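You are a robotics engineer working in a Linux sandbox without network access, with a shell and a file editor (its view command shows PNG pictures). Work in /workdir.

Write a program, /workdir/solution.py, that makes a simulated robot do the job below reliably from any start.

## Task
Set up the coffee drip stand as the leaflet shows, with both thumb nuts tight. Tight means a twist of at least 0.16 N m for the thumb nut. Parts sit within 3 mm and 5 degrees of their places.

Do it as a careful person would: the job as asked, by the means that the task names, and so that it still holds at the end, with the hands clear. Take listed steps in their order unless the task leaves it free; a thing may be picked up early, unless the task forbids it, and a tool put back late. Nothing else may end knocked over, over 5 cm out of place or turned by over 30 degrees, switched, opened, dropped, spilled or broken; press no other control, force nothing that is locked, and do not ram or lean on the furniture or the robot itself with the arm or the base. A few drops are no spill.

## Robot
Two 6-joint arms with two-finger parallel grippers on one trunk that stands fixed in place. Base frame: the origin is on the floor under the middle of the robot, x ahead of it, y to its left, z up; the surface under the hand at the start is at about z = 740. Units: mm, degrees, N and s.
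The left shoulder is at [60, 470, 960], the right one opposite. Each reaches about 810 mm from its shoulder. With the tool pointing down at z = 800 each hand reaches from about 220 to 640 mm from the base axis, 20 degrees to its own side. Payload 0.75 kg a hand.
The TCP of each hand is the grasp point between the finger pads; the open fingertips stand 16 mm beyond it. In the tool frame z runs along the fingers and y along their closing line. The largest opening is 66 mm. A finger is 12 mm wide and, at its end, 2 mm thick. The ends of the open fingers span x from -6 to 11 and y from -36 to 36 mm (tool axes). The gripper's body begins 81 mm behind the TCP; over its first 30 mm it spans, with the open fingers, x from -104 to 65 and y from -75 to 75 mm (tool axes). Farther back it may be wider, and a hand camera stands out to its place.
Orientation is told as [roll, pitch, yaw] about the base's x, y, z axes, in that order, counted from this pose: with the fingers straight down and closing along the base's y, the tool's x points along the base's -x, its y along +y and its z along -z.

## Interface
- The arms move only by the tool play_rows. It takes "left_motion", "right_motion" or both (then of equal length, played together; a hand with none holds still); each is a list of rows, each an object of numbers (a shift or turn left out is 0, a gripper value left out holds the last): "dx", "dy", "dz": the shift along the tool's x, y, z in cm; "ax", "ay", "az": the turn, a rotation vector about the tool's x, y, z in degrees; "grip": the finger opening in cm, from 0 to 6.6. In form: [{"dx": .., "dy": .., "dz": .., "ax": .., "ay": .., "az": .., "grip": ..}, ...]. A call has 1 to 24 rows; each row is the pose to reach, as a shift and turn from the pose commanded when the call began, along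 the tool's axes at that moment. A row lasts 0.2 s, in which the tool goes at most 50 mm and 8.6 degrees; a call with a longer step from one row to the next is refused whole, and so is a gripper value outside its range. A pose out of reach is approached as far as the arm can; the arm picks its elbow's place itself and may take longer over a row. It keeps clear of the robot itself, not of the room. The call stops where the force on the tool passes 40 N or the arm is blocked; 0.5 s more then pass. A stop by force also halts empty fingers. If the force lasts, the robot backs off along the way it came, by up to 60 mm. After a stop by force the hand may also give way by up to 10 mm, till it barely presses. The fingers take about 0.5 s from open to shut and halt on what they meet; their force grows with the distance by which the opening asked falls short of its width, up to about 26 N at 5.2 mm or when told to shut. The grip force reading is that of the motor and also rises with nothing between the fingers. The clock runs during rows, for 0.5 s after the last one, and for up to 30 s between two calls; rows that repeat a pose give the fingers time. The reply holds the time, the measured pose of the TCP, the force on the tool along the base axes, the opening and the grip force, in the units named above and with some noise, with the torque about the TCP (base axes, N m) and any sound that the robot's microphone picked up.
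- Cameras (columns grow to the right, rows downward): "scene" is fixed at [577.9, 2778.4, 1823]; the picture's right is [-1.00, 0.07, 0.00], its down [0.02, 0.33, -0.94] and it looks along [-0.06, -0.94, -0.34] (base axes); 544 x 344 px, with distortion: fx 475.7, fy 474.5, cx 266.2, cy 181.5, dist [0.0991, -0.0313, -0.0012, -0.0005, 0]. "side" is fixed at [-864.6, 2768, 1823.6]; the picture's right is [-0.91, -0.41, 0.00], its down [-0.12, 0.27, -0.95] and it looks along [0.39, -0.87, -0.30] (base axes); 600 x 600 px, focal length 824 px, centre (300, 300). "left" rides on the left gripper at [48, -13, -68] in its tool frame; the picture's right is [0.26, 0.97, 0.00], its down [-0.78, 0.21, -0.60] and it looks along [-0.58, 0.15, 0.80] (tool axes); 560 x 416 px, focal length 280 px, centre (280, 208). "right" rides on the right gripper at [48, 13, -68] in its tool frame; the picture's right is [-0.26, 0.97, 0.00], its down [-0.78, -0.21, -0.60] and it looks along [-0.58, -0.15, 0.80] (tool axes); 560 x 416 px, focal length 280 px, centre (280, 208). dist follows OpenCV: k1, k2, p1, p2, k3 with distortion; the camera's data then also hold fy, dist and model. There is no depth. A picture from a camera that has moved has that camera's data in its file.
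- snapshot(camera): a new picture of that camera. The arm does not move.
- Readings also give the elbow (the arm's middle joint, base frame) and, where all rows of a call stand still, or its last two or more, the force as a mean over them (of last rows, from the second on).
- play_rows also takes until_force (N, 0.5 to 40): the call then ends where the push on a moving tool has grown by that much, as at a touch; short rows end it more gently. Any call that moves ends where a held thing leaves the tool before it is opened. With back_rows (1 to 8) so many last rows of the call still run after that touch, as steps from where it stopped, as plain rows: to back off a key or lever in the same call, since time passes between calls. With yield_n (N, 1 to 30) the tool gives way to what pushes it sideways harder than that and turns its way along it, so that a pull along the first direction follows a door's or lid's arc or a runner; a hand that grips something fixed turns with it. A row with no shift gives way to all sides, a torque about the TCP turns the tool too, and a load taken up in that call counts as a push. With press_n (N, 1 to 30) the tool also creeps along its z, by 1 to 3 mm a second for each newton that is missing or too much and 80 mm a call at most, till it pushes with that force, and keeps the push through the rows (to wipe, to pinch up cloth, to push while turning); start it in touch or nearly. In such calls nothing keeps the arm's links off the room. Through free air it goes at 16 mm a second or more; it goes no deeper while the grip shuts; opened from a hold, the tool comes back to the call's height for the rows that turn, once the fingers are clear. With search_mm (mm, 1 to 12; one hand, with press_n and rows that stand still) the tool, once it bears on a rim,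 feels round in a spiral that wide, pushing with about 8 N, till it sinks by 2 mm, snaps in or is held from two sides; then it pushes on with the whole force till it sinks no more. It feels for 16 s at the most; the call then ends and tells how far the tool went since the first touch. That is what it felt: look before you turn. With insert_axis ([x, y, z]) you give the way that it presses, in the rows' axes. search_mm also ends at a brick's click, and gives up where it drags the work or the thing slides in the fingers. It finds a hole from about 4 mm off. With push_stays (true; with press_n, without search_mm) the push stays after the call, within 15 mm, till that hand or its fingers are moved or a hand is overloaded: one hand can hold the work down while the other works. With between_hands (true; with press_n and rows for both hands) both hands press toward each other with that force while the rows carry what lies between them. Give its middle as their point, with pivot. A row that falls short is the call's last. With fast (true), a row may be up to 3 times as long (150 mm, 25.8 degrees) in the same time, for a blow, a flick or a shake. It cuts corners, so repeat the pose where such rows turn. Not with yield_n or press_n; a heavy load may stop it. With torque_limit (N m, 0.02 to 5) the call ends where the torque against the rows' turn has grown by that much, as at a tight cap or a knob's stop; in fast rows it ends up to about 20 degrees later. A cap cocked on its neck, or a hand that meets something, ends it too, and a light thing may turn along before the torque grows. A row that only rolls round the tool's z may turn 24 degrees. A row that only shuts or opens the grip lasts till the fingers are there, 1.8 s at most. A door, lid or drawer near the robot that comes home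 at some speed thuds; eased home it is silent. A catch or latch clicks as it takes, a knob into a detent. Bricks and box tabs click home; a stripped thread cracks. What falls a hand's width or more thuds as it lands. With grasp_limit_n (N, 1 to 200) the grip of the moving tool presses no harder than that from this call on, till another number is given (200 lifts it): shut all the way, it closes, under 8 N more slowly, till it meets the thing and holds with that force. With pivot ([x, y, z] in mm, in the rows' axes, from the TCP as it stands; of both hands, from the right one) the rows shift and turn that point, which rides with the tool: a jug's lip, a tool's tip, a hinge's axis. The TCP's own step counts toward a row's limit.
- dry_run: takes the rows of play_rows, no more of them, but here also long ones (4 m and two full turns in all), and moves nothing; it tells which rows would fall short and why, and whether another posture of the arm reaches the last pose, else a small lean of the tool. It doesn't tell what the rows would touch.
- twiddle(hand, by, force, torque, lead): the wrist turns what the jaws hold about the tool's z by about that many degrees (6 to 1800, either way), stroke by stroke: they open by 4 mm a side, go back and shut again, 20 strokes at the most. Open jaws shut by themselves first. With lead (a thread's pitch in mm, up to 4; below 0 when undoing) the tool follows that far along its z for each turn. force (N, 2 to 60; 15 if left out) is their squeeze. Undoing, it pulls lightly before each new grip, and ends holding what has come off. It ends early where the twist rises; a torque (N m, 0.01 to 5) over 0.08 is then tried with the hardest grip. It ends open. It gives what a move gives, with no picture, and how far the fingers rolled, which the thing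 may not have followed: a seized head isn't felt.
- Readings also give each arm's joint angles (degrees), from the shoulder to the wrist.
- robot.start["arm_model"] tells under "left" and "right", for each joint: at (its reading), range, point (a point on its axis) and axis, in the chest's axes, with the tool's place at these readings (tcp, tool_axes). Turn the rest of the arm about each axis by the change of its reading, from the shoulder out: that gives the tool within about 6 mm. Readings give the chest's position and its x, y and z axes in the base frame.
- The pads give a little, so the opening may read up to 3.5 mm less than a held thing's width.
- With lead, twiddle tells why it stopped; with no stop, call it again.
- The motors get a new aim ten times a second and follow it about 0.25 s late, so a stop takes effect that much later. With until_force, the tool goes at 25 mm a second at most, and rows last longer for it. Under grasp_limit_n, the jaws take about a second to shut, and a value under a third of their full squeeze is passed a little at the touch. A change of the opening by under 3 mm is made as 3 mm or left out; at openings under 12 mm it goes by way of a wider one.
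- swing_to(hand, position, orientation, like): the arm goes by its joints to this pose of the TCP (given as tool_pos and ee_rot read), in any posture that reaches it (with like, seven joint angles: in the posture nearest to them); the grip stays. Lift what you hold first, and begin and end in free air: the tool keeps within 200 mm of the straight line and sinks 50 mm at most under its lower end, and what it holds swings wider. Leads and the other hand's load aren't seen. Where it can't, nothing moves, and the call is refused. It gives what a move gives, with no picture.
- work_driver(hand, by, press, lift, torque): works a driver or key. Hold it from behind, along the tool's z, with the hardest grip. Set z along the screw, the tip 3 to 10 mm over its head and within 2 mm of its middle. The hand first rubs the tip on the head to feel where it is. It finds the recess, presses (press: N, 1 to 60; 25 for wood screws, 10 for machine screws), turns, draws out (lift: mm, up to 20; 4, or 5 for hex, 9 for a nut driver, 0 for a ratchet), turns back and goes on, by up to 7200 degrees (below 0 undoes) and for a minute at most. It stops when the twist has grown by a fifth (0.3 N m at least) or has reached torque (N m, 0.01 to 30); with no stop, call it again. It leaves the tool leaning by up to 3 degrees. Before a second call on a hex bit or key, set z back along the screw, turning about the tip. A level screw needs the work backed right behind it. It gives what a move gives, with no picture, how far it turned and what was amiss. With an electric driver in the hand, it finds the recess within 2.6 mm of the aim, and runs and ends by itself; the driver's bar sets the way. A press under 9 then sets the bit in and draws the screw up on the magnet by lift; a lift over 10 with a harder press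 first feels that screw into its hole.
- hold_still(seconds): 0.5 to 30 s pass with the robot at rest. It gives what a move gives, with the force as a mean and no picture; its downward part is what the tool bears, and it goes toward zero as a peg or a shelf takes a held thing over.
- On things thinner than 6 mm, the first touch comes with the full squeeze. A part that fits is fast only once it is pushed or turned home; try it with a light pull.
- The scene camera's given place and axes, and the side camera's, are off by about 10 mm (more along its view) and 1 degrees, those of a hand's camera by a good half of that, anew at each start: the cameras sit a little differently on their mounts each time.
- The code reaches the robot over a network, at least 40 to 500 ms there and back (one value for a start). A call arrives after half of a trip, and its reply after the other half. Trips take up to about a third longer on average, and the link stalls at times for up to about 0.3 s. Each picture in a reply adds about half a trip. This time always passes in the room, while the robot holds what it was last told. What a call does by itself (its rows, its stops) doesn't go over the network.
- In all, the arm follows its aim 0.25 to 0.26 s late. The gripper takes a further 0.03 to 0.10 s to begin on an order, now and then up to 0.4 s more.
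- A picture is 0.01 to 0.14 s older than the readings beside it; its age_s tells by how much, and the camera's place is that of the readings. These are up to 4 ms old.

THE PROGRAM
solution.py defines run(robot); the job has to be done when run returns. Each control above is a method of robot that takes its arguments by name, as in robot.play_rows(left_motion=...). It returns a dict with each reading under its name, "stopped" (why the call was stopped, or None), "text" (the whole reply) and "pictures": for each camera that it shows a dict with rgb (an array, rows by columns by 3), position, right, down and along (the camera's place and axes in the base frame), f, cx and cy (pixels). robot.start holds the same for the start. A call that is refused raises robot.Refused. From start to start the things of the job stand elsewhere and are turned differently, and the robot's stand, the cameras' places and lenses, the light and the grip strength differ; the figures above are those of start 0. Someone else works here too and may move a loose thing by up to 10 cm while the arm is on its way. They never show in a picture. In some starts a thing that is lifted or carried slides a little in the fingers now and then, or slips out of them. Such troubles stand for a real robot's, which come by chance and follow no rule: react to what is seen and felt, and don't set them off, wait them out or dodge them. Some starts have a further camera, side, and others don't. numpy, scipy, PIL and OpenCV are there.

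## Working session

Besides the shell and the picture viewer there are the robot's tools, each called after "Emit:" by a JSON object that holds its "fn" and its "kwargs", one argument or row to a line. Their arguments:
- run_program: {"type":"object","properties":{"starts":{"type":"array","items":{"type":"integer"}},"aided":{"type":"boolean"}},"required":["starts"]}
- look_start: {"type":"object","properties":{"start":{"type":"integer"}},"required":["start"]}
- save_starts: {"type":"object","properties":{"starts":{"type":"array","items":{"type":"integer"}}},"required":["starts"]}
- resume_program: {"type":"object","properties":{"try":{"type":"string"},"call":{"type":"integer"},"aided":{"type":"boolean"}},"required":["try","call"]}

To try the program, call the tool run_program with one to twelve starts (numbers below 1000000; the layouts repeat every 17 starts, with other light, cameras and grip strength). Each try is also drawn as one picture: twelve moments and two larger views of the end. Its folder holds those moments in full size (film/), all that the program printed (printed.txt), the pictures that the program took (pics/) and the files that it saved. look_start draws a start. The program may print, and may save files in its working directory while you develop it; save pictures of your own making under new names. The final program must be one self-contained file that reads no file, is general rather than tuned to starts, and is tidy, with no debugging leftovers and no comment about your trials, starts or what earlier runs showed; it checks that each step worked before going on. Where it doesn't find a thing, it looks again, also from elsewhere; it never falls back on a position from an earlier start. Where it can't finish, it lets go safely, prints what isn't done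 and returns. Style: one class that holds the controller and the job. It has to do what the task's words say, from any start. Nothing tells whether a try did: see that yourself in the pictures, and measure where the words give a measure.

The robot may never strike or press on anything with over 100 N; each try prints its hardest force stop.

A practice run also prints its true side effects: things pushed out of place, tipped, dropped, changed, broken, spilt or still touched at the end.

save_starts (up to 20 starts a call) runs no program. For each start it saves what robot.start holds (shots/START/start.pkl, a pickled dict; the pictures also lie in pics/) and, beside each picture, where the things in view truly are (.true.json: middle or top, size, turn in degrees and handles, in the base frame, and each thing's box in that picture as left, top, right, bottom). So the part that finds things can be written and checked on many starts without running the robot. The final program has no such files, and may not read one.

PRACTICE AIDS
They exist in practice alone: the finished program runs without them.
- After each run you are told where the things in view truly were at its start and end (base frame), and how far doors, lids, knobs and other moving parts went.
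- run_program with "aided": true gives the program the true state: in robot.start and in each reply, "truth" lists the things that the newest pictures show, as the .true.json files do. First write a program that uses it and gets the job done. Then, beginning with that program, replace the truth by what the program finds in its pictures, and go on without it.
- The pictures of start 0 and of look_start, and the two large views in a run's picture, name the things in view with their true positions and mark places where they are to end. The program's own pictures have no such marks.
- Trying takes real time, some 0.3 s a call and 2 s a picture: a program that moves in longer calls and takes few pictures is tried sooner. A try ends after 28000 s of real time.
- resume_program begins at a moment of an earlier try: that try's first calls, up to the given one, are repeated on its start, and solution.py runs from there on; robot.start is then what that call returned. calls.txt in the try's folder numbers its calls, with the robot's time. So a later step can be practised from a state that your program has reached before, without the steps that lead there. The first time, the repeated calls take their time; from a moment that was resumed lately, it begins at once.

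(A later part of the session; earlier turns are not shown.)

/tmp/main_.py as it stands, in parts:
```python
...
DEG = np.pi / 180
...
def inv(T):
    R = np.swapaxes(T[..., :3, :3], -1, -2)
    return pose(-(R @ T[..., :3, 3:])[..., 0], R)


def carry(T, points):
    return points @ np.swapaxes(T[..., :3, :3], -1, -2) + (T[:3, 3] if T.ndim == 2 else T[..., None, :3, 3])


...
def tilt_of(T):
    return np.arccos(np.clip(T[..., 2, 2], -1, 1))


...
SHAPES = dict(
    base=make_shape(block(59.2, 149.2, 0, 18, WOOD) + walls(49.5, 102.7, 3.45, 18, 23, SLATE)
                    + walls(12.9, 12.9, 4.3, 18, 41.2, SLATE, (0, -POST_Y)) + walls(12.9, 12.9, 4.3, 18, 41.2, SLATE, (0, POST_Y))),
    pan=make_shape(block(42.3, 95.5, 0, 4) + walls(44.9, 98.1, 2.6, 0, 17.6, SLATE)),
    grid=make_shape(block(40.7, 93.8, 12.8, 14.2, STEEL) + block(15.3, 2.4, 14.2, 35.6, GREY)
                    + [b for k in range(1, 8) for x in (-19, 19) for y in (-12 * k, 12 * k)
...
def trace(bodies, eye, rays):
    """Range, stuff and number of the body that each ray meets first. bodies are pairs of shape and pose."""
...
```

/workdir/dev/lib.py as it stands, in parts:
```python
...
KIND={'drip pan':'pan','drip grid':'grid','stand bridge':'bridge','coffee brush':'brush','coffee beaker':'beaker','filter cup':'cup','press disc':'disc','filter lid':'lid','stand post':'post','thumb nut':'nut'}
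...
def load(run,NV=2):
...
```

View /workdir/v/a.png

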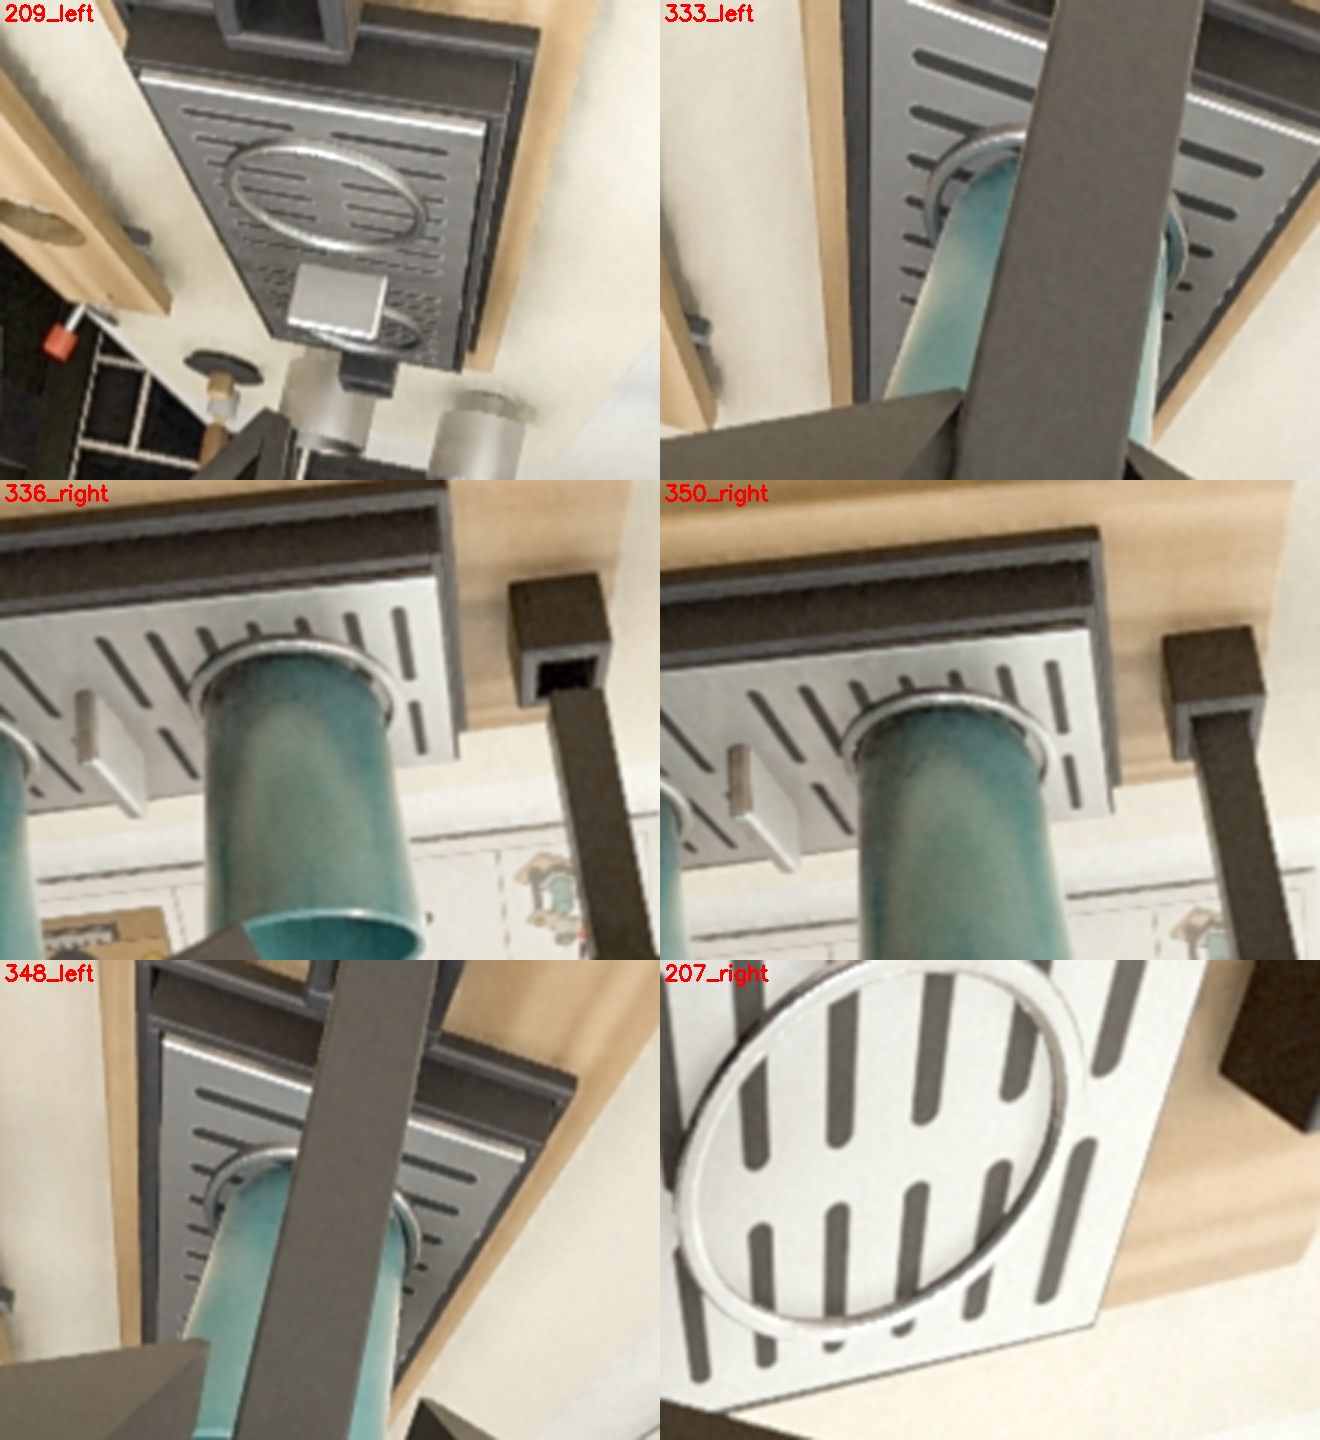

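```bash
cd /workdir && cat dev/lib.py | head -60; cat dev/seated.py; cat dev/trace.py; sed -n 1,60p src/b_shapes.py
```

```text
import pickle,time,glob,sys,json,os
for f in sorted(glob.glob('/workdir/src/[a-y]_*.py')): SRC=globals().get('SRC','')+open(f).read()
open('/tmp/main_.py','w').write(SRC); exec(compile(SRC,'/tmp/main_.py','exec'))
from PIL import Image
np.set_printoptions(precision=2,suppress=True,linewidth=200)
def sheet(ims,cols,name='a',scale=1):
    H,W=ims[0].shape[:2]; rows=(len(ims)+cols-1)//cols; S=np.zeros((H*rows,W*cols,3),np.uint8)
    for k,im in enumerate(ims): S[k//cols*H:k//cols*H+H,k%cols*W:k%cols*W+W]=im
    Image.fromarray(cv2.resize(S,None,fx=scale,fy=scale,interpolation=cv2.INTER_AREA) if scale!=1 else S).save(f'/workdir/v/{name}.png')
def shown(image): return np.uint8(255*np.clip(image/1.1,0,1)**.7)
KIND={'drip pan':'pan','drip grid':'grid','stand bridge':'bridge','coffee brush':'brush','coffee beaker':'beaker','filter cup':'cup','press disc':'disc','filter lid':'lid','stand post':'post','thumb nut':'nut'}
BASES={**{s:(510,-35) for s in range(17)},0:(460,15),3:(460,15),1:(560,15),12:(560,15),16:(560,15),2:(560,-35),4:(510,-85),6:(610,-35),11:(510,-135)}
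def layout(s):
    T={}
    for f in glob.glob(f'/workdir/shots/{s%17}/pics/000_*.true.json'):
        L=json.load(open(f)); L=L.get('things',L) if isinstance(L,dict) else L
        for t in L:
            if t['name'] in KIND: T[(KIND[t['name']],tuple(t['centre']))]=t
    return [dict(t,kind=k) for (k,c),t in sorted(T.items())]
def nominal(side): return pose([47.4,-12.3*side,-67.8],Rotation.from_euler('ZXZ',[-90-14.83*side,36.64,180],True).as_matrix())
LENS=Record(focal=279.8,centre=np.array([279.5,207.5]))
def load(run,NV=2):
    L=pickle.load(open(f'/workdir/runs/{run}/log.pkl','rb'))
    class R: start=L[0][2]; Refused=KeyError
    j=DripStand(R); views=[]
    for n,kw,rep in L[1:]:
        if n=='snapshot':
            R.snapshot=lambda camera:rep; R.hold_still=lambda seconds:j.reply; v=j.snap(j.arms[kw['camera']=='right']); v.truth=rep.get('truth'); views.append(v)
        elif 'left_tool_pos' in rep: j.note(rep)
    for a in j.arms:
        V=[v for v in views if v.arm is a][:NV]
        a.mount,q=fit_mount(V,a.mount); a.mq=q
    return j,views
def overlay(j,v,fits=None,k=1,camera=None):
    im=cv2.resize(shown(v.image),None,fx=k,fy=k,interpolation=cv2.INTER_CUBIC); B=j.bodies(); C=v.camera if camera is None else camera
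    for i,t in enumerate(j.things):
        e=visible_edges(v,C,B,i)
        if len(e.points)<6: continue
        u=project(v.lens,C,carry(B[i][1],e.points))[0]; off,w,_=measure_edges(v,C,B[i][1],e,1.5)
        for a,o,ww in zip(u,off,w): cv2.circle(im,tuple(int(x) for x in((a+.5)*k-.5)*8),4*k//2+2,(0,255,0) if ww>0 and abs(o)<1 else (255,0,255),-1,cv2.LINE_AA,3)
    return im
def true_pose(t):
    h=SHAPES[t['kind']].high[2]/2; return pose([*t['centre'][:2],t['centre'][2]-h],turn(Z,(t['yaw']+90)*DEG))
def crop(j,v,point,half=45,k=4,raw=False):
    u=project(v.lens,v.camera,np.array([point],float))[0][0].round().astype(int)
    im=cv2.resize(shown(v.image),None,fx=k,fy=k,interpolation=cv2.INTER_CUBIC) if raw else overlay(j,v,k=k)
    im=np.pad(im,((half*k,)*2,(half*k,)*2,(0,0))); u=np.clip(u,0,[559,415])*k
    return im[u[1]:u[1]+2*half*k,u[0]:u[0]+2*half*k]
def truth_map(s,run=None):
    j,V=load(run or f'008_start{s}')
    j.add_thing('base',pose([*BASES[s%17],748]),spread([1,1,.1],[.02,.02,.1]))
    for t in layout(s):
        if not t['tilt']:
            T=true_pose(t); T[2,3]=756 if t['kind']=='bridge' else 748
            j.add_thing(t['kind'],T,spread([.3,.3,.05],[.05,.05,.3]))
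            if t['kind'] in('post','brush'): j.add_thing(dict(post='holder',brush='stand')[t['kind']],T,spread([.3,.3,.05],[.05,.05,.3]))
    for v in V+V: j.absorb(v)
    return j,V
def restored(run,name):
    run=glob.glob(f'/workdir/runs/{run}*')[0]; d=pickle.load(open(f'{run}/before_{name}.pkl','rb'))
"""seated.py run : true offsets of the seated parts from the posts' frame, at their last sighting"""
import pickle,glob,sys,numpy as np
Zs={'drip pan':775,'drip grid':788,'coffee beaker':821,'stand post':843,'stand bridge':902,'thumb nut':915,'filter cup':921,'press disc':930,'filter lid':957,'coffee brush':917}
Ys={'coffee beaker':52,'stand post':130,'thumb nut':130,'filter cup':52,'press disc':52,'filter lid':52}
for run in sorted(glob.glob(f'/workdir/runs/{sys.argv[1]}*')):
    R=pickle.load(open(run+'/trace.pkl','rb'))['raw']; H={}
    b=pickle.load(open(run+'/before_pan.pkl','rb'))['board'][:2,3]
    for c,(n,kw,rep) in enumerate(R,1):
        for t in (rep.get('truth') or []) if n=='snapshot' else []:
            p=np.array(t.get('centre',[0,0,0])); nm=t['name']
            if nm in Zs and abs(p[2]-Zs[nm])<3 and abs(p[0]-b[0])<20 and abs(p[1]-b[1])<150:
                k=(nm,np.sign(p[1]-b[1]) if nm in Ys else 0); H.setdefault(k,[])
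                if not H[k] or (H[k][-1][1]!=p).any(): H[k].append((c,p))
    if ('stand post',1) not in H or ('stand post',-1) not in H: continue
    A,B=H['stand post',1][-1][1][:2],H['stand post',-1][-1][1][:2]; o=(A+B)/2; ey=(A-B)/np.linalg.norm(A-B); M=np.array([[ey[1],-ey[0]],ey])
    print(run[-3:],o,*[f"{k[0].split()[1][:4]}{'+-'[int(k[1]<0)] if k[1] else ''}({x:.0f},{y:.0f})" for k,v in H.items() if k[0] not in('stand post','thumb nut') for x,y in [M@(v[-1][1][:2]-o)-[0,k[1]*Ys.get(k[0],0)]]])
    if len(sys.argv)>2:
        for k,v in H.items():
            if sys.argv[2] in k[0]: print('   ',k,*[f'{c}:{p[:2]}' for c,p in v])
import pickle, time, traceback
np.set_printoptions(precision=1,suppress=True,linewidth=200)
class Traced(DripStand):
    """dev only: logs what the program does"""
    def __init__(s,robot):
        class R:
            start=robot.start; Refused=robot.Refused
            def __getattr__(r,n):
                def f(**kw):
                    s.calls+=1
                    try: rep=getattr(robot,n)(**kw)
                    except robot.Refused as e:
                        s.say('  REFUSED',n,e); raise
                    s.last=(n,kw); s.t=rep.get('t',s.t)
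                    if 'truth' in rep and n=='snapshot': s.truth=rep['truth']
                    s.raw.append((n,kw,{k:v for k,v in rep.items() if k!='pictures'}))
                    if rep.get('stopped') or 'out of reach' in rep['text']: s.say('  STOP',rep.get('stopped'),'|',rep['text'][:120].replace('\n',' '))
                    snd=[l for l in rep['text'].split('\n') if 'sound' in l.lower() or 'thud' in l or 'heard' in l]
                    if snd: s.say('  SOUND',snd)
                    return rep
                return f
        if len(robot.start.get('pictures',{}))<2:
            R.start=dict(robot.hold_still(seconds=.5),pictures={n:robot.snapshot(camera=n)['pictures'][n] for n in('left','right')})
        s.calls=0; s.t=0; s.raw=[]; s.shots=[]; s.out=open('log.txt','w'); s.truth=None; s.t0=time.process_time(); s.troubles=[]; s.w0=time.time()
        super().__init__(R())
    def say(s,*a): print(f'{s.calls:4d} {s.t:5.0f}',*a,file=s.out,flush=True)
    def snap(s,arm):
        v=super().snap(arm); v.call=s.calls; return v
    def absorb(s,v,only=None,suspect=None):
        F=super().absorb(v,only,suspect)
        if only is None:
            s.shots.append(dict(call=v.call,arm=v.arm.name,camera=v.camera,mount=v.arm.mount,width=v.width,other=v.other_arm,lens=(v.lens.focal,v.lens.centre),things=[(t.kind,s.where(t),F.get(id(t))) for t in s.things],truth=s.truth))
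            txt=' '.join(f"{'*' if t.holder else '?' if t is suspect else ''}{t.kind[:4]}:{F[id(t)]:.2f}" for t in s.things if id(t) in F and (t.holder or t is s.base or t is suspect or (s.seat and any(t is u for u in s.seat.supports))))
            s.say('  look',v.arm.name[0],txt, *[f'| hand {a.load.kind} {delta(a.load.pose,s.held0[a.name])/spread(1,1)}' for a in s.arms if a.load], s.miss())
        return F
    seat=None; held0={}
    def follow(s,view,thing,quality):
        T=s.where(thing); r=super().follow(view,thing,quality)
        if r: s.say('  FOLLOWED',thing.kind,f'{quality:.2f}',delta(s.where(thing),T)/spread(1,1))
        return r
    def miss(s):
        for a in s.arms:
            if a.load and s.seat is not None:
                return f'| off {s.off_seat(a.load,s.seat)} tilt {tilt_of(s.where(a.load))/DEG:.1f} sd {s.doubt(a.load,s.seat,s.cov):.2f}'
        return ''
    def hand_over(s,thing,holder):
        super().hand_over(thing,holder)
        if holder: s.held0[holder.name]=thing.pose
    def settle(s,arm,goal,*a,**k):
        c=s.calls; r=super().settle(arm,goal,*a,**k); s.say('  settle',s.calls-c,(delta(s.tool(arm),goal)/spread(1,1))[:3]); return r
    def set_grip(s,arm,width,**k):
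        T=s.tool(arm); r=super().set_grip(arm,width,**k); s.say(f'  grip {width:.0f} -> {arm.width:.1f} f{s.reply[arm.name+"_finger_force"]} moved',delta(s.tool(arm),T)[:3]); return r
    def plan(s,kind,seats):
        t=time.process_time(); r=super().plan(kind,seats); s.say(f'  plan cpu {time.process_time()-t:.1f}'); return r
    def take(s,plan):
        thing=plan.thing; T=s.where(thing)@plan.grip; s.say('TAKE',thing.kind,plan.arm.name,'SKEW' if norm(delta(plan.grip,plan.held))>.01 else '',f'cost {plan.cost:.1f} at',s.where(thing)[:3,3],f'tilt {tilt_of(thing.pose)/DEG:.0f} grip',(plan.grip@[0,0,10,1])[:3],f'rel {(180-tilt_of(plan.grip)/DEG)*np.sign(1e-6-plan.grip[2,0]):.0f} lean {180-tilt_of(T)/DEG:.0f} heading {np.arctan2(-T[0,1],T[1,1])/DEG:.0f}'); return super().take(plan)
    def put(s,arm,seat,*a,**k):
        s.seat=seat; thing=arm.load; s.say('PUT',thing.kind,arm.name,s.seat_pose(seat)[:3,3],'' if seat.final else f'TIP {tilt_of(seat.attitude)/DEG:.0f}' if tilt_of(seat.attitude) else 'STAGED')
        try: return super().put(arm,seat,*a,**k)
        finally:
            s.seat=None; s.say('  end off',s.off_seat(thing,seat),f'tilt {tilt_of(s.where(thing))/DEG:.1f}')
    def vantage(s,arm,thing,seat,seated):
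        t=time.process_time(); T,d=super().vantage(arm,thing,seat,seated); s.say(f'  vantage {s.doubt(thing,seat,s.cov):.2f}->{d:.2f} cpu {time.process_time()-t:.1f}',None if T is None else T[:3,3]); return T,d
    def rub(s,arm,goal,radius,*a,**k):
        r=super().rub(arm,goal,radius,*a,**k); s.say(f'  rub {radius}',(delta(s.tool(arm),goal)/spread(1,1)),'F',s.reply[arm.name+'_ft_force'],s.miss()); return r
    def stroke(s,arm,seat,*a,**k):
        r=super().stroke(arm,seat,*a,**k); s.say('  STROKE',np.round(r[0]/DEG),r[1:],s.off_seat(seat.part,seat)); return r
    def report(s,trouble):
        if not isinstance(trouble,RuntimeError): s.say('EXC',traceback.format_exc())
        s.say('SETBACK',repr(trouble)); s.troubles.append(f'{s.calls}:{trouble}')
    def forget(s,thing):
        s.say('  FORGET',thing.kind,s.where(thing)[:3,3],f'misfits {thing.misfits}'); return super().forget(thing)
    def adopt(s,kind,fits,views):
        r=super().adopt(kind,fits,views)
        for t,f in zip(r,fits): s.say('  adopt',kind,f'{f.quality:.2f}',t.pose[:3,3],f'tilt {tilt_of(t.pose)/DEG:.0f}')
        return r
    def examine(s,kind,T):
        s.say('  EXAMINE',kind,carry(T,SHAPES[kind].middle),f'tilt {tilt_of(T)/DEG:.0f}'); return super().examine(kind,T)
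    def seek(s,kind,hints=()):
        t=time.process_time(); m=s.missing(kind); r=super().seek(kind,hints)
        if m: s.say(f'  SOUGHT {kind} missing {m}->{s.missing(kind)} cpu {time.process_time()-t:.0f}')
        return r
    def do_step(s,kind):
        s.state(kind); s.dump()
        try: return super().do_step(kind)
        except RuntimeError as e:
            s.say('FAILED',kind,e); s.troubles.insert(0,'FAILED '+kind)
            raise
    def dump(s):
        s.say(f'cpu {time.process_time()-s.t0:.0f} wall {time.time()-s.w0:.0f}')
        pickle.dump(dict(shots=s.shots,raw=s.raw),open('trace.pkl','wb'))
    def state(s,name):
        d=dict(things=[{k:(v.name if k=='holder' and v else v) for k,v in vars(t).items() if k!='shape'} for t in s.things],cov=s.cov,board=s.board,arms=[{k:v for k,v in vars(a).items() if k not in('load','lens')} for a in s.arms],calls=s.calls)
        pickle.dump(d,open('before_'+name+'.pkl','wb')); s.say('STATE',name)
    def restore(s,d):
        s.things=[Record(**t,shape=SHAPES[t['kind']]) for t in d['things']]; s.cov=d['cov']; s.base=s.things[0]; s.board=d['board']
        for a,b in zip(s.arms,d['arms']): vars(a).update(b)
        for t in s.things:
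            if t.holder: t.holder=s.arms[t.holder=='right']; t.holder.load=t; s.held0[t.holder.name]=t.pose
# ---------------------------------------------------------------- shapes

GROUND, WOOD, BLACK, STEEL, TEAL, DEEP, BRASS, RED, GREY, BROWN, SHADE, SLOT, SHINY, BORE, SLATE, SOOT = range(16)
# Each stuff's brightness, red over green and green over blue, and then how much these vary.
COLOURS, SHADINGS = np.hsplit(np.array([
    [.84, .05, .12, .14, .02, .04], [.67, .18, .28, .13, .05, .07], [.26, .06, .12, .10, .05, .07],
    [.56, .04, .07, .27, .04, .05], [.44, -.10, .18, .12, .08, .05], [.17, -.70, .03, .08, .30, .05],
    [.60, .24, .70, .22, .07, .30], [.43, .75, .40, .12, .20, .25], [.53, .05, .13, .12, .03, .05],
    [.31, .38, .52, .07, .07, .12], [.35, .25, .45, .10, .05, .12], [.18, .10, .20, .09, .20, .30],
    [.72, .06, .14, .20, .03, .05], [.36, .08, .10, .11, .04, .05], [.37, .05, .09, .10, .05, .07],
    [.18, .12, .21, .09, .07, .14]]), 2)
# The upright faces of a box are darker than its top.
FLANKS = np.array([{WOOD: SHADE, SLATE: SOOT}.get(stuff, stuff) for stuff in range(len(COLOURS))])


def block(x, y, low, high, stuff=SLATE, at=(0, 0)):
    return [(at[0] - x, at[0] + x, at[1] - y, at[1] + y, low, high, stuff)]


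def walls(x, y, thick, low, high, stuff, at=(0, 0)):
    half = thick / 2
    return [b for s in (-1, 1) for b in block(half, y, low, high, stuff, (at[0] + s * (x - half), at[1]))
            + block(x - thick, half, low, high, stuff, (at[0], at[1] + s * (y - half)))]


def make_shape(blocks=(), lathes=(), holes=()):
    """A body made of boxes and of profiles (radius, height, stuff) turned about upright axes."""
    blocks = np.array(blocks, float).reshape(-1, 7)
    cones = np.array([(x, y, *a[:2], *b) for x, y, line in lathes for a, b in zip(line, line[1:])], float).reshape(-1, 7)
    points, tangents = [], []
    for box in blocks:
        for k in range(3):
            i, j = (k + 1) % 3, (k + 2) % 3
            count = int((box[2 * k + 1] - box[2 * k]) / 3)
            for u in box[2 * i:2 * i + 2]:
                for v in box[2 * j:2 * j + 2]:
                    edge = np.empty((count, 3))
                    edge[:, k] = np.linspace(*box[2 * k:2 * k + 2], 2 * count + 1)[1::2]
                    edge[:, i], edge[:, j] = u, v
                    points.append(edge)
                    tangents.append(np.tile(np.eye(3)[k], (count, 1)))
    for x, y, line in lathes:
        for r, z, *_ in line:
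            if r > 0:
                ring = turn(Z, np.linspace(0, 2 * np.pi, int(max(16, 2.5 * r)), endpoint=False))
                points.append([x, y, z] + r * ring[..., X])
                tangents.append(ring[..., Y])
    points = np.concatenate(points)
    low, high = points.min(0), points.max(0)
    middle = (low + high) / 2
    sway = np.array([1, 1, len(blocks) > 0]) / norm(np.cross(np.eye(3)[:, None], points - middle)).max(1)
    return Record(blocks=blocks, lathes=lathes, cones=cones, holes=holes, points=points, tangents=np.concatenate(tangents),
                  low=low, high=high, middle=middle, radius=norm(points - middle).max() + 1, sway=sway)


def turned(*line):
    return make_shape(lathes=[(0, 0, line)])


CUP_Y, POST_Y = 52.1, 130.2
```

```bash
cd /workdir && sed -n 60,70p src/b_shapes.py; grep -n "def align" -A48 src/c_pictures.py src/d_finding.py | cut -d- -f3- | cut -c1-170; ls runs | tr '\n' ' '
```

```text
CUP_Y, POST_Y = 52.1, 130.2
BRIDGE_HOLES = [(0, 0, 6)] + [(0, s * y, r) for s in (-1, 1) for y, r in ((CUP_Y, 20.6), (POST_Y, 3.7))]
SHAPES = dict(
    base=make_shape(block(59.2, 149.2, 0, 18, WOOD) + walls(49.5, 102.7, 3.45, 18, 23, SLATE)
                    + walls(12.9, 12.9, 4.3, 18, 41.2, SLATE, (0, -POST_Y)) + walls(12.9, 12.9, 4.3, 18, 41.2, SLATE, (0, POST_Y))),
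    pan=make_shape(block(42.3, 95.5, 0, 4) + walls(44.9, 98.1, 2.6, 0, 17.6, SLATE)),
    grid=make_shape(block(40.7, 93.8, 12.8, 14.2, STEEL) + block(15.3, 2.4, 14.2, 35.6, GREY)
                    + [b for k in range(1, 8) for x in (-19, 19) for y in (-12 * k, 12 * k)
                       for b in block(14.6, 1.8, 14.2, 14.25, SLOT, (x, y))]
                    + [b for x in (-35.2, 35.2) for y in (-87.5, 87.5) for b in block(1.5, 1.5, 0, 12.8, STEEL, (x, y))],
                    [(0, y, [(28.8, 14.2), (28.8, 17, SHINY), (26.2, 17, SHINY), (26.2, 14.2, SHINY)]) for y in (-CUP_Y, CUP_Y)]),
src/c_pictures.py:140:def align(looks, bodies, k, cov):
    """Fits body k to its edges. looks are pairs of view and camera pose; cov tells how far off the body may be."""
    seen = [(view, camera, visible_edges(view, camera, bodies, k)) for view, camera in looks]
    seen = [look for look in seen if len(look[2].points) > 5]
    return fit_edges(seen, bodies[k][1], cov) if seen else Record(pose=bodies[k][1], count=0, quality=0)


def fit_edges(seen, start, cov):
    """A random search that narrows down, then robust least squares. The quality is the share of edges found."""
    twist, root = np.zeros(6), root_of(cov)

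    def measure(reach):
        return [np.concatenate(part) for part in
                zip(*(measure_edges(view, camera, nudge(start, twist), edges, reach) for view, camera, edges in seen))]

    doubt, guesses, scale = np.percentile(norm(measure(1)[2][:, :6] @ root), 80), np.zeros((1, 6)), 1.
    while doubt * scale > 1.5:
        draws = DRAWS[:max(30, int(min(300 * doubt, len(DRAWS)) / len(guesses)))]
        guesses = (guesses[:, None] + scale * draws).reshape(-1, 6)
        support = sum(edge_support(view, camera, nudge(start, guesses @ root.T), edges) for view, camera, edges in seen)
        guesses = guesses[np.argsort(.008 * support.max() * (guesses ** 2).sum(1) - support)[:20]]
        twist, scale = root @ guesses[0], .45 * scale
    swelling = 0
    for reach in (3.5, 2.5, 1.5, 1.5):
        offsets, weights, slopes = measure(reach)
        offsets += slopes[:, :6] @ twist
        for scale in (reach, reach / 2, max(reach / 4, .5)):
            information, evidence, share = weigh(slopes, weights * robust(offsets - slopes @ np.r_[twist, swelling], scale), offsets)
            twist = np.linalg.solve(np.eye(6) + cov @ information, cov @ evidence)
            swelling = share[6] - share[:6] @ twist
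    expected = np.concatenate([edges.weights * showing(view, camera, nudge(start, twist), edges) for view, camera, edges in seen])
    found = np.minimum(3 * weights, expected) * robust(offsets - slopes @ np.r_[twist, swelling], 1.3)
    facing = (np.concatenate([edges.normals for *_, edges in seen]) @ turn(Z, np.arange(6) * 30 * DEG)[:, :2, X].T) ** 4
    overall = found.sum() / (expected.sum() + 3)
    return Record(pose=nudge(start, twist), information=information, evidence=evidence, count=expected.sum(),
                  quality=(overall + ((found @ facing + overall) / (expected @ facing + 1)).min()) / 2)


# ---------------------------------------------------------------- the gripper

OPEN, TIP = 66., 16.


def finger_section(back):
    """Extent of a finger at some distance behind its tip: x from and to, y from and to beyond half the opening."""
    flare = np.maximum(back - 42, 0)
    return -2.2 - .364 * back, 7.6 + .201 * back, .101 * back, 2.1 + .439 * back + 1.4 * np.minimum(flare, 12)


002_start4 003_start3 004_start15 004_start2 004_start3 005_start7 006_start2 006_start3 007_start6 008_start17 008_start21 008_start22 008_start23 008_start28 008_start29 008_start31 008_start33 009_start37 010_start37 011_start37 012_start37 013_start37 014_start37 015_start37 016_start37 017_start34 017_start37 017_start39 017_start41 018_start37 019_start51 019_start52 019_start53 019_start55 019_start57 019_start59 019_start60 019_start61 019_start62 019_start63 019_start66 019_start67 020_start72 020_start74 020_start78 020_start80 020_start83 020_start84 021_start100 021_start101 021_start85 021_start86 021_start87 021_start89 021_start91 021_start93 021_start95 021_start96 021_start97 021_start99 022_start2 022_start3 023_start102 023_start103 023_start104 023_start106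 023_start107 023_start108 023_start111 023_start112 023_start113 023_start114 023_start117 023_start118 024_start119 024_start121 024_start122 024_start123 024_start125 024_start127 024_start130 024_start132 024_start135 024_start140 024_start142 024_start159 025_start126 025_start129 025_start131 025_start134 025_start136 025_start137 025_start138 025_start147 025_start152 025_start157 025_start176 025_start193 026_start204 026_start205 026_start206 026_start207 026_start208 026_start209 026_start210 026_start211 026_start212 026_start213 026_start214 026_start215 027_start204 027_start205 027_start206 027_start210 027_start212 027_start213 027_start215 027_start216 027_start217 027_start218 027_start219 027_start220 028_start221 028_start222 028_start223 028_start224 028_start225 028_start227 028_start232 028_start233 028_start234 028_start235 028_start236 028_start237 
```

```bash
cd /workdir && cat > dev/t25.py <<'EOF'
exec(open('/workdir/dev/lib.py').read())
# estimated end heights of grid / pan / bridge over their supports at the looks after release
for run in sorted(glob.glob('runs/02[3457]_*')):
    try: S=pickle.load(open(run+'/trace.pkl','rb'))['shots']
    except Exception as e: continue
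    log=open(run+'/log.txt').read().split('\n')
    st={l.split()[-1]:int(l.split()[0]) for l in log if ' STATE ' in l}
    out=run[5:]
    for kind,nxt,sup,h in (('pan','grid','base',18),('grid','beaker','pan',4),('bridge','nut','base',148)):
        if nxt not in st: continue
        s=[x for x in S if x['call']<=st[nxt]][-1]; D={k:(T,q) for k,T,q in s['things']}
        T=inv(D[sup][0])@D[kind][0]; L=SHAPES[kind].high
        c=carry(T,np.array([[0,L[1],0],[0,-L[1],0],[L[0],0,0],[-L[0],0,0]]))[:,2]-h
        tr=[t['centre'][2] for x in S[::-1] for t in x['truth'] or [] if KIND.get(t['name'])==kind][:1]
        out+=f" | {kind} {c[0]:5.1f}{c[1]:5.1f} t{tilt_of(T)/DEG:.1f} xy{T[0,3]:5.1f}{T[1,3]:5.1f} {tr[0] if tr else 0:.0f}"
    print(out)
EOF
python3 dev/t25.py
```

```text
023_start102 | pan   0.3 -0.2 t0.2 xy  0.4 -0.9 775 | grid   0.0  0.3 t0.1 xy  0.2  0.6 788 | bridge  -0.6 -0.3 t0.2 xy -0.2 -0.3 902
023_start103 | pan  -1.0 -0.1 t0.3 xy  0.4  0.0 775 | grid   0.5 -0.2 t0.2 xy -0.0 -0.0 788 | bridge  -0.0  0.1 t0.1 xy -0.6 -0.9 902
023_start104 | pan  -0.2 -0.5 t0.2 xy  1.2  1.4 775 | grid   0.4  0.4 t0.1 xy  0.0 -0.1 788 | bridge   0.6 -0.0 t0.2 xy -0.2  0.5 902
023_start106 | pan  -0.6 -0.3 t0.1 xy  0.8  1.1 775 | grid   0.4  0.5 t0.2 xy -0.2 -0.2 788 | bridge  -0.0  0.8 t0.2 xy -0.2  0.1 902
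023_start107 | pan   0.3  0.1 t0.1 xy -0.7  1.2 775 | grid   0.1  0.3 t0.1 xy  0.3  0.5 788 | bridge   0.5  0.1 t0.1 xy -1.1 -1.0 902
023_start108 | pan   0.0 -0.3 t0.4 xy  0.4  0.3 775 | grid   0.1  0.2 t0.2 xy  0.2 -0.5 788 | bridge   0.5  0.1 t0.1 xy -1.0 -0.2 902
023_start111 | pan  -0.4 -1.1 t0.2 xy -0.2 -1.0 775 | grid   0.3  0.7 t0.1 xy -0.2 -0.0 788 | bridge  -0.0  0.2 t0.1 xy  0.7  0.5 902
023_start112 | pan  -0.2 -0.1 t0.1 xy  0.2 -0.6 775 | grid   0.7  0.4 t0.1 xy  0.3  1.8 788 | bridge   0.1  0.2 t0.1 xy -1.0 -0.6 902
023_start113 | pan  -0.0 -0.4 t0.3 xy  0.7  0.0 775 | grid   0.0  0.1 t0.1 xy -0.5 -0.0 788 | bridge   0.4  0.2 t0.2 xy -1.1 -0.9 902
023_start114 | pan   0.0 -0.3 t0.6 xy -0.0 -0.3 775 | grid   0.2  0.2 t0.2 xy  0.1 -0.2 788 | bridge   0.4  0.2 t0.0 xy -0.1 -0.5 902
023_start117 | pan  -0.2 -0.6 t0.2 xy  0.4  0.3 775 | grid   0.3  0.4 t0.1 xy  0.4  0.9 788 | bridge  -0.0 -0.4 t0.1 xy -0.4  0.4 902
023_start118 | pan  -0.3 -0.1 t0.3 xy -0.6 -0.3 775 | grid   0.3  0.1 t0.1 xy  0.0  0.0 788 | bridge   0.4  0.2 t0.1 xy -1.6 -0.5 902
024_start119 | pan   0.2  0.4 t0.2 xy  0.3  0.4 775 | grid  -0.1  0.1 t0.1 xy  0.2  0.4 788 | bridge   0.0  0.0 t0.0 xy -0.9 -0.0 902
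024_start121 | pan  -0.3 -0.2 t0.1 xy  0.4  0.9 775 | grid   0.2  0.4 t0.0 xy -0.2  0.4 788 | bridge   0.5 -0.2 t0.2 xy  0.2  0.7 902
024_start122 | pan   0.3  0.6 t0.1 xy  0.4 -1.2 775 | grid   0.2  0.2 t0.1 xy  0.1  0.3 788 | bridge   0.3  0.3 t0.0 xy -0.9  0.9 902
024_start123 | pan  -0.9 -0.1 t0.2 xy  0.8  1.0 775 | grid   0.5  0.4 t0.1 xy  0.2 -0.4 788 | bridge   0.4 -0.0 t0.1 xy -0.1  1.0 902
024_start125 | pan  -0.2 -0.5 t0.3 xy -0.2 -0.4 775 | grid   0.1  0.1 t0.1 xy -0.5 -0.0 788 | bridge   0.5  0.1 t0.2 xy -1.0 -1.2 902
024_start127 | pan  -0.1  0.1 t0.0 xy  0.8 -0.8 775 | grid   0.6  0.2 t0.2 xy -0.6  2.0 788 | bridge   0.7 -0.3 t0.2 xy  0.5  0.5 902
024_start130 | pan  -0.2 -0.1 t0.1 xy  0.5 -0.0 775 | grid   0.2  0.4 t0.1 xy -0.3 -0.5 788 | bridge   0.5  0.2 t0.2 xy  0.4  1.0 902
024_start132 | pan   0.0  0.2 t0.2 xy -1.1  0.4 775 | grid   2.3 -0.3 t0.8 xy -0.4 -0.9 788 | bridge   0.1  0.4 t0.1 xy  0.4  1.1 902
024_start135 | pan  -1.7  0.1 t0.5 xy -0.1 -2.0 775 | grid   0.5 -0.0 t0.2 xy  0.1  0.4 788 | bridge   0.4  0.2 t0.2 xy -0.8  0.0 902
024_start140 | pan   0.3 -0.6 t0.3 xy -0.4 -0.2 775 | grid   0.2  0.5 t0.1 xy  0.5  0.6 788 | bridge   0.2  0.3 t0.0 xy  1.2  0.8 902
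024_start142 | pan   0.1 -0.6 t0.4 xy  0.8  0.0 775 | grid  -0.4 -0.1 t0.4 xy  1.1 -1.1 788
024_start159 | pan  -0.1  0.0 t0.1 xy  1.2  1.0 775 | grid   2.7 -0.0 t0.8 xy -0.4  1.2 788 | bridge   0.3 -0.1 t0.1 xy -0.9  0.3 902
025_start126 | pan   0.6  0.7 t0.1 xy  0.1 -1.3 775 | grid   0.1 -0.1 t0.1 xy -0.2 -0.1 788 | bridge   0.5  0.3 t0.2 xy  0.7 -0.8 902
025_start129 | pan   0.4 -0.2 t0.4 xy  1.0  0.5 775 | grid  -0.0  0.2 t0.2 xy -0.4 -0.4 788 | bridge   0.3 -0.2 t0.1 xy  0.1 -0.5 902
025_start131 | pan   0.7  3.1 t1.2 xy -1.6  1.3 775 | grid  -1.0 -0.2 t0.3 xy -0.0  0.2 788 | bridge   0.5  0.4 t0.1 xy -0.9 -1.0 902
025_start134 | pan   0.0 -0.2 t0.2 xy  0.2  0.1 775 | grid   0.1  0.2 t0.1 xy  0.0 -0.5 788 | bridge   0.2  0.2 t0.2 xy -0.3 -0.0 902
025_start136 | pan   0.2 -0.2 t0.2 xy -0.4  0.7 775 | grid  -0.1  0.2 t0.1 xy  0.7 -0.8 788 | bridge   0.3  0.5 t0.1 xy -0.2 -0.9 902
025_start137 | pan  -0.8  0.1 t0.3 xy  0.3 -0.2 775 | grid   0.6 -0.1 t0.2 xy -0.8 -1.8 788 | bridge  -0.1  0.0 t0.1 xy  0.2  0.3 902
025_start138 | pan  -0.0 -0.8 t0.2 xy  1.0  0.5 775 | grid   0.3  0.4 t0.1 xy -0.5  0.0 788 | bridge   0.1 -0.3 t0.1 xy  0.4  0.3 902
025_start147 | pan  -0.4 -0.4 t0.2 xy -0.2  0.4 775 | grid   0.4  0.2 t0.2 xy  0.1  0.0 788 | bridge   0.2  0.2 t0.2 xy  0.6  0.8 902
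025_start152 | pan   0.1 -0.5 t0.4 xy  1.3  0.7 775 | grid   0.1 -0.2 t0.1 xy -0.6  0.1 788 | bridge   0.5  0.2 t0.0 xy -0.6 -0.8 902
025_start157 | pan  -0.2 -0.5 t0.2 xy  0.6  0.3 775 | grid   0.5  0.4 t0.0 xy -0.1 -0.3 788 | bridge   0.3  0.0 t0.1 xy -0.0 -0.9 902
025_start176 | pan   0.3  0.2 t0.1 xy  0.0  1.5 775
025_start193 | pan  -0.2  0.0 t0.2 xy  0.8  0.1 775 | grid   0.4  0.2 t0.2 xy -0.1 -0.4 788 | bridge   0.4  0.2 t0.1 xy  0.4  0.5 902
027_start204 | pan  -0.4 -0.4 t0.1 xy -0.1  0.0 775 | grid   0.4  0.1 t0.1 xy -0.5  0.2 788 | bridge  -0.1  0.4 t0.3 xy  0.7 -0.1 902
027_start205 | pan  -0.2  0.4 t0.2 xy  0.5 -0.4 775 | grid   0.2  0.1 t0.1 xy -0.3  0.2 788 | bridge  -0.0  0.2 t0.1 xy -0.5  0.4 902
027_start206 | pan   0.2 -0.8 t0.4 xy  0.5  0.4 775 | grid   0.1  0.3 t0.2 xy -0.4 -0.7 788 | bridge   0.5  0.0 t0.1 xy  0.8  0.6 902
027_start210 | pan   0.1 -0.0 t0.1 xy -0.8 -0.5 775 | grid   0.2  0.0 t0.1 xy -0.3 -0.4 788 | bridge   0.4  0.2 t0.1 xy  0.3  0.1 902
027_start212 | pan  -0.6 -0.5 t0.2 xy  0.7 -0.4 775 | grid  -0.0  0.2 t0.1 xy  0.2 -0.3 788 | bridge   0.1 -0.2 t0.3 xy  0.6  0.9 902
027_start213 | pan   0.3  0.1 t0.3 xy  1.0 -0.4 775 | grid   0.6  0.3 t0.3 xy -0.5  0.2 788 | bridge   0.4  0.4 t0.1 xy  0.7 -0.3 902
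027_start215 | pan  -0.4 -0.2 t0.2 xy  0.4  0.3 775 | grid   0.5  0.3 t0.1 xy  0.7  0.4 788 | bridge   0.3 -0.0 t0.1 xy -0.4  0.2 902
027_start216 | pan  -0.2 -0.5 t0.7 xy  0.6 -0.2 775 | grid   0.1  0.1 t0.1 xy  0.3 -0.3 788 | bridge   0.1  0.2 t0.1 xy -1.1 -1.0 902
027_start217 | pan  -0.2 -0.3 t0.1 xy  0.6  0.6 775 | grid   0.3  0.1 t0.1 xy -0.3 -0.6 788 | bridge  -0.1  0.3 t0.1 xy -0.4  0.1 902
027_start218 | pan  -0.4  0.0 t0.2 xy  1.0  0.3 775 | grid   0.1  0.2 t0.2 xy -0.3 -0.3 788 | bridge   0.6  0.2 t0.1 xy -1.0  0.8 902
027_start219 | pan  -0.5 -0.3 t0.2 xy -0.1 -0.3 775 | grid   0.2  0.4 t0.1 xy -0.2 -0.3 788 | bridge   0.1  0.1 t0.2 xy  0.4  0.4 902
027_start220 | pan  -0.6 -0.1 t0.6 xy  0.4 -0.5 775 | grid   0.5 -0.0 t0.2 xy -0.2 -0.5 788 | bridge   0.3 -0.2 t0.2 xy -0.4 -0.5 902
```

```bash
cd /workdir && cat > /tmp/q.py <<'EOF'
exec(open('/workdir/dev/lib.py').read())
for r in ('024_start132','024_start159','025_start131','027_start204','024_start127'):
    S=pickle.load(open(f'runs/{r}/trace.pkl','rb'))['shots']; print(r); last={}
    for x in S:
        for t in x['truth'] or []:
            k=KIND.get(t['name'])
            if k in('grid','pan','beaker') and abs(t['centre'][2]-dict(grid=788,pan=775,beaker=821)[k])<5 and abs(t['centre'][1])<200:
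                key=(k,round(t['centre'][1]/60)); v=(tuple(t['centre']),t.get('tilt'))
                if last.get(key)!=v: print('  ',x['call'],k,v); last[key]=v
EOF
python3 /tmp/q.py; for r in 024_start132 024_start159; do awk '/STATE grid/,/STATE beaker/' runs/$r/log.txt | tail -22 | cut -c1-190; done; awk '/STATE pan/,/STATE grid/' runs/025_start131/log.txt | tail -18 | cut -c1-190
```

```text
024_start132
   106 pan ((509.0, -34.0, 775.0), 0)
   148 pan ((510.0, -35.0, 775.0), 0)
   148 grid ((510.0, -34.0, 789.0), 1)
   201 beaker ((511.0, -86.0, 822.0), 1)
   235 beaker ((510.0, 18.0, 824.0), 1)
   537 grid ((510.0, -34.0, 788.0), 0)
   537 beaker ((511.0, -86.0, 821.0), 0)
   537 beaker ((510.0, 18.0, 821.0), 0)
024_start159
   101 pan ((469.0, -36.0, 777.0), 0)
   145 pan ((611.0, -34.0, 775.0), 0)
   191 grid ((611.0, -33.0, 789.0), 1)
   301 beaker ((609.0, -86.0, 822.0), 1)
   331 pan ((610.0, -34.0, 775.0), 0)
   331 grid ((609.0, -33.0, 789.0), 1)
   343 grid ((611.0, -32.0, 789.0), 1)
   343 beaker ((610.0, -87.0, 822.0), 1)
   382 beaker ((611.0, 18.0, 824.0), 1)
   544 grid ((611.0, -33.0, 789.0), 1)
   820 beaker ((610.0, -88.0, 822.0), 1)
   963 grid ((611.0, -33.0, 788.0), 0)
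   963 beaker ((611.0, 18.0, 821.0), 0)
   963 beaker ((610.0, -87.0, 821.0), 0)
025_start131
   114 pan ((560.0, 15.0, 775.0), 0)
   160 pan ((561.0, 15.0, 775.0), 0)
   177 pan ((560.0, 16.0, 775.0), 0)
   177 grid ((559.0, 15.0, 788.0), 0)
   217 grid ((559.0, 16.0, 788.0), 0)
   217 beaker ((559.0, -37.0, 821.0), 0)
   246 grid ((559.0, 15.0, 788.0), 0)
   246 beaker ((559.0, 68.0, 821.0), 0)
   304 grid ((559.0, 16.0, 788.0), 0)
   454 grid ((559.0, 15.0, 788.0), 0)
   574 grid ((559.0, 16.0, 788.0), 0)
   574 beaker ((559.0, -36.0, 821.0), 0)
   574 beaker ((560.0, 68.0, 821.0), 0)
   685 pan ((559.0, 16.0, 775.0), 0)
   685 beaker ((558.0, 68.0, 821.0), 0)
027_start204
   94 pan ((460.0, 15.0, 775.0), 0)
   136 grid ((460.0, 15.0, 788.0), 0)
   158 pan ((459.0, 15.0, 775.0), 0)
   158 grid ((460.0, 16.0, 788.0), 0)
   162 pan ((459.0, 16.0, 775.0), 0)
   165 grid ((460.0, 17.0, 788.0), 0)
   172 grid ((459.0, 17.0, 788.0), 0)
   190 grid ((460.0, 15.0, 788.0), 0)
   190 beaker ((459.0, -36.0, 821.0), 0)
   219 grid ((459.0, 15.0, 788.0), 0)
   219 beaker ((457.0, -38.0, 825.0), 1)
   232 beaker ((459.0, -37.0, 821.0), 0)
   263 beaker ((459.0, 67.0, 821.0), 0)
   646 pan ((462.0, 16.0, 775.0), 0)
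   646 grid ((461.0, 16.0, 788.0), 0)
   646 beaker ((462.0, 68.0, 821.0), 0)
   646 beaker ((460.0, -36.0, 821.0), 0)
024_start127
   105 pan ((510.0, -35.0, 775.0), 0)
   153 pan ((509.0, -34.0, 775.0), 0)
   153 grid ((509.0, -33.0, 788.0), 0)
   181 pan ((509.0, -33.0, 775.0), 0)
   181 grid ((510.0, -34.0, 788.0), 0)
   181 beaker ((510.0, -86.0, 821.0), 0)
   218 pan ((510.0, -34.0, 775.0), 0)
   218 beaker ((510.0, 19.0, 821.0), 0)
   637 pan ((511.0, -34.0, 775.0), 0)
   637 grid ((512.0, -34.0, 788.0), 0)
   637 beaker ((511.0, -86.0, 821.0), 0)
   637 beaker ((512.0, 19.0, 821.0), 0)
 116   250   look r ?grid:0.80 
 118   254   settle 2 [ 0.4 -0.   0.2]
 119   255   grip 0 -> 5.5 f28.4 moved [-0.1 -0.1 -0.1]
 120   257 PUT grid right [511.9 -28.4 770. ] 
 122   258   look r *grid:0.80 | hand grid [-0.1 -0.2 -0.1 -0.   0.   0.1] | off [  80.2 -290.9    0.7] tilt 0.5 sd 0.96
 124   265   settle 1 [-1.9 -0.1 -0.6]
 126   266   look r base:0.32 pan:0.01 *grid:0.76 | hand grid [-0.1 -0.2 -0.1 -0.   0.   0.1] | off [-1.6 -0.5 28.2] tilt 0.2 sd 1.07
 126   266   vantage 1.07->0.45 cpu 2.1 [518.1  92.4 875.9]
 129   276   look l base:0.92 pan:0.57 *grid:0.66 | hand grid [-0.1 -0.2 -0.  -0.   0.   0.1] | off [-1.5 -0.6 28. ] tilt 0.1 sd 0.49
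 129   276   vantage 0.49->0.35 cpu 2.1 [344.4  26.2 917. ]
 133   290   look l base:0.62 pan:0.31 *grid:0.67 | hand grid [-0.1 -0.2 -0.  -0.   0.1  0.1] | off [-1.2 -0.6 28.7] tilt 0.2 sd 0.38
 135   294   settle 2 [ 0.1 -0.5  0. ]
 136   296   rub 0 [ 0.1 -0.4 -0.5  0.2 -0.1 -0.1] F [2.4, 3.5, -1.7] | off [ 0.2 -0.3  5.2] tilt 0.3 sd 0.38
 137   297   rub 0 [ 0.7  0.8  4.4  0.4 -0.3 -0.1] F [-8.7, -9.7, -0.6] | off [0.9 1.  1.9] tilt 0.5 sd 0.38
 138   299   rub 0 [ 1.   1.6  3.9  0.5 -0.4  0.2] F [-3.9, -5.4, -1.1] | off [1.3 1.9 1.4] tilt 0.6 sd 0.38
 140   306   rub 1.5 [ 1.   1.7  3.8  0.3 -0.3  0. ] F [-4.5, -5.6, 0.3] | off [1.2 2.3 1.3] tilt 0.4 sd 0.45
 144   312   settle 4 [0.1 0.9 1.3]
 145   314   grip 14 -> 13.4 f0.1 moved [0.  0.1 0. ]
 148   318   look r base:0.60 pan:0.53 ?grid:0.76 
 150   320   look l base:0.60 pan:0.74 ?grid:0.73 
 150   320   end off [0.5 0.9 0.9] tilt 0.8
 150   320 STATE beaker
 154   342   settle 1 [-0.2 -1.3 -2.2]
 156   343   look r ?grid:0.78 
 160   350   settle 4 [0.6 0.7 0.6]
 161   352   grip 0 -> 5.2 f32.7 moved [-0.1 -0.3  0.3]
 162   353 PUT grid right [608.9 -31.2 769.9] 
 164   355   look r *grid:0.76 | hand grid [ -0.7   2.2   0.1 -10.1  -0.9 -10.3] | off [ 136.6 -326.1   -6.7] tilt 3.0 sd 1.03
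 167   366   settle 1 [-0.1  0.5 -1.7]
 169   367   look r *grid:0.70 | hand grid [ -0.7   2.2   0.1 -10.3  -0.9 -10.3] | off [-0.4  0.5 26.8] tilt 0.2 sd 1.09
 169   367   vantage 1.09->0.51 cpu 1.3 [596.2  92.3 897.4]
 172   376   look l base:0.65 pan:0.35 *grid:0.69 | hand grid [ -0.7   2.2   0.1 -10.2  -0.9 -10.3] | off [ 0.2  0.9 27.7] tilt 0.2 sd 0.64
 172   376   vantage 0.64->0.45 cpu 1.6 [545.2 113.7 980.8]
 175   384   look l base:0.74 pan:0.67 *grid:0.75 | hand grid [ -0.7   2.2   0.1 -10.2  -0.9 -10.3] | off [ 0.3  1.1 28.5] tilt 0.2 sd 0.45
 179   390   settle 4 [ 0.3 -0.2  0.1]
 180   393   rub 0 [ 2.3  3.1 12.5  0.7 -0.7  0.3] F [-9.9, -11.5, 0.3] | off [ 2.7  3.6 18.2] tilt 1.0 sd 0.45
 182   400   rub 1.5 [-0.4 -0.7 -0.7 -0.1  0.1  0.1] F [7.6, 8.6, -3.1] | off [-0.5 -0.7  4.9] tilt 0.1 sd 0.51
 183   402   rub 0 [-0.1  0.2  3.   0.1 -0.   0.3] F [-6.8, -7.2, -1.3] | off [-0.1  0.3  0.5] tilt 0.1 sd 0.51
 187   408   settle 4 [0.9 1.9 6.7]
 188   410   grip 13 -> 13.3 f0.0 moved [-1.  -0.2 -3.2]
 191   414   look r base:0.63 pan:0.77 ?grid:0.76 
 193   416   look l base:0.77 pan:0.87 ?grid:0.78 
 193   416   end off [-0.3  1.1  1.2] tilt 0.8
 193   416 STATE beaker
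  99   245   look l base:0.69 *pan:0.23 | hand pan [-0.  -0.1 -0.1 -0.1 -0.   0.1] | off [ 1.1 -2.  24. ] tilt 0.5 sd 3.16
  99   245   vantage 3.16->0.44 cpu 0.9 [ 559.  -106.1  851.2]
 102   253   look r base:0.48 *pan:0.73 | hand pan [ 0.5 -0.4  0.   0.2 -0.1  0.2] | off [ 1.3 -1.2 23.6] tilt 0.7 sd 0.44
 102   253   vantage 0.44->0.33 cpu 0.8 [ 533.7 -110.2  916. ]
 105   258   look r base:0.53 *pan:0.69 | hand pan [ 0.3 -0.2 -0.1  0.2 -0.1  0.2] | off [ 1.5 -1.2 23.9] tilt 0.7 sd 0.33
 109   266   settle 4 [ 1.6 -0.8  1.3]
 110   268   rub 0 [ 0.1 -0.   2.6 -0.  -0.1 -0. ] F [-6.9, 5.4, -1.9] | off [ 0.2 -0.1  0.2] tilt 0.1 sd 0.33
 110   268   settle 0 [ 0.1 -0.1  0.1]
 111   269   grip 13 -> 13.3 f0.0 moved [ 0.  -0.3  0.5]
 114   273   FOLLOWED pan 0.47 [-4.6  1.1  2.3 -0.  -3.7 -0. ]
 114   273   look l base:0.63 ?pan:0.67 
 116   275   FOLLOWED pan 0.36 [ 0.6 -5.4  3.1 -1.7  0.6 -1.2]
 116   275   look r base:0.63 ?pan:0.84 
 117   281   vantage 1.75->0.40 cpu 0.8 [562.  102.3 850.5]
 120   286   FOLLOWED pan 0.23 [ 2.3  6.  -3.6  2.5  1.6  1.8]
 120   286   look l base:0.72 ?pan:0.59 
 120   286   end off [-1.4  1.   1.3] tilt 1.0
 120   286 STATE grid
```

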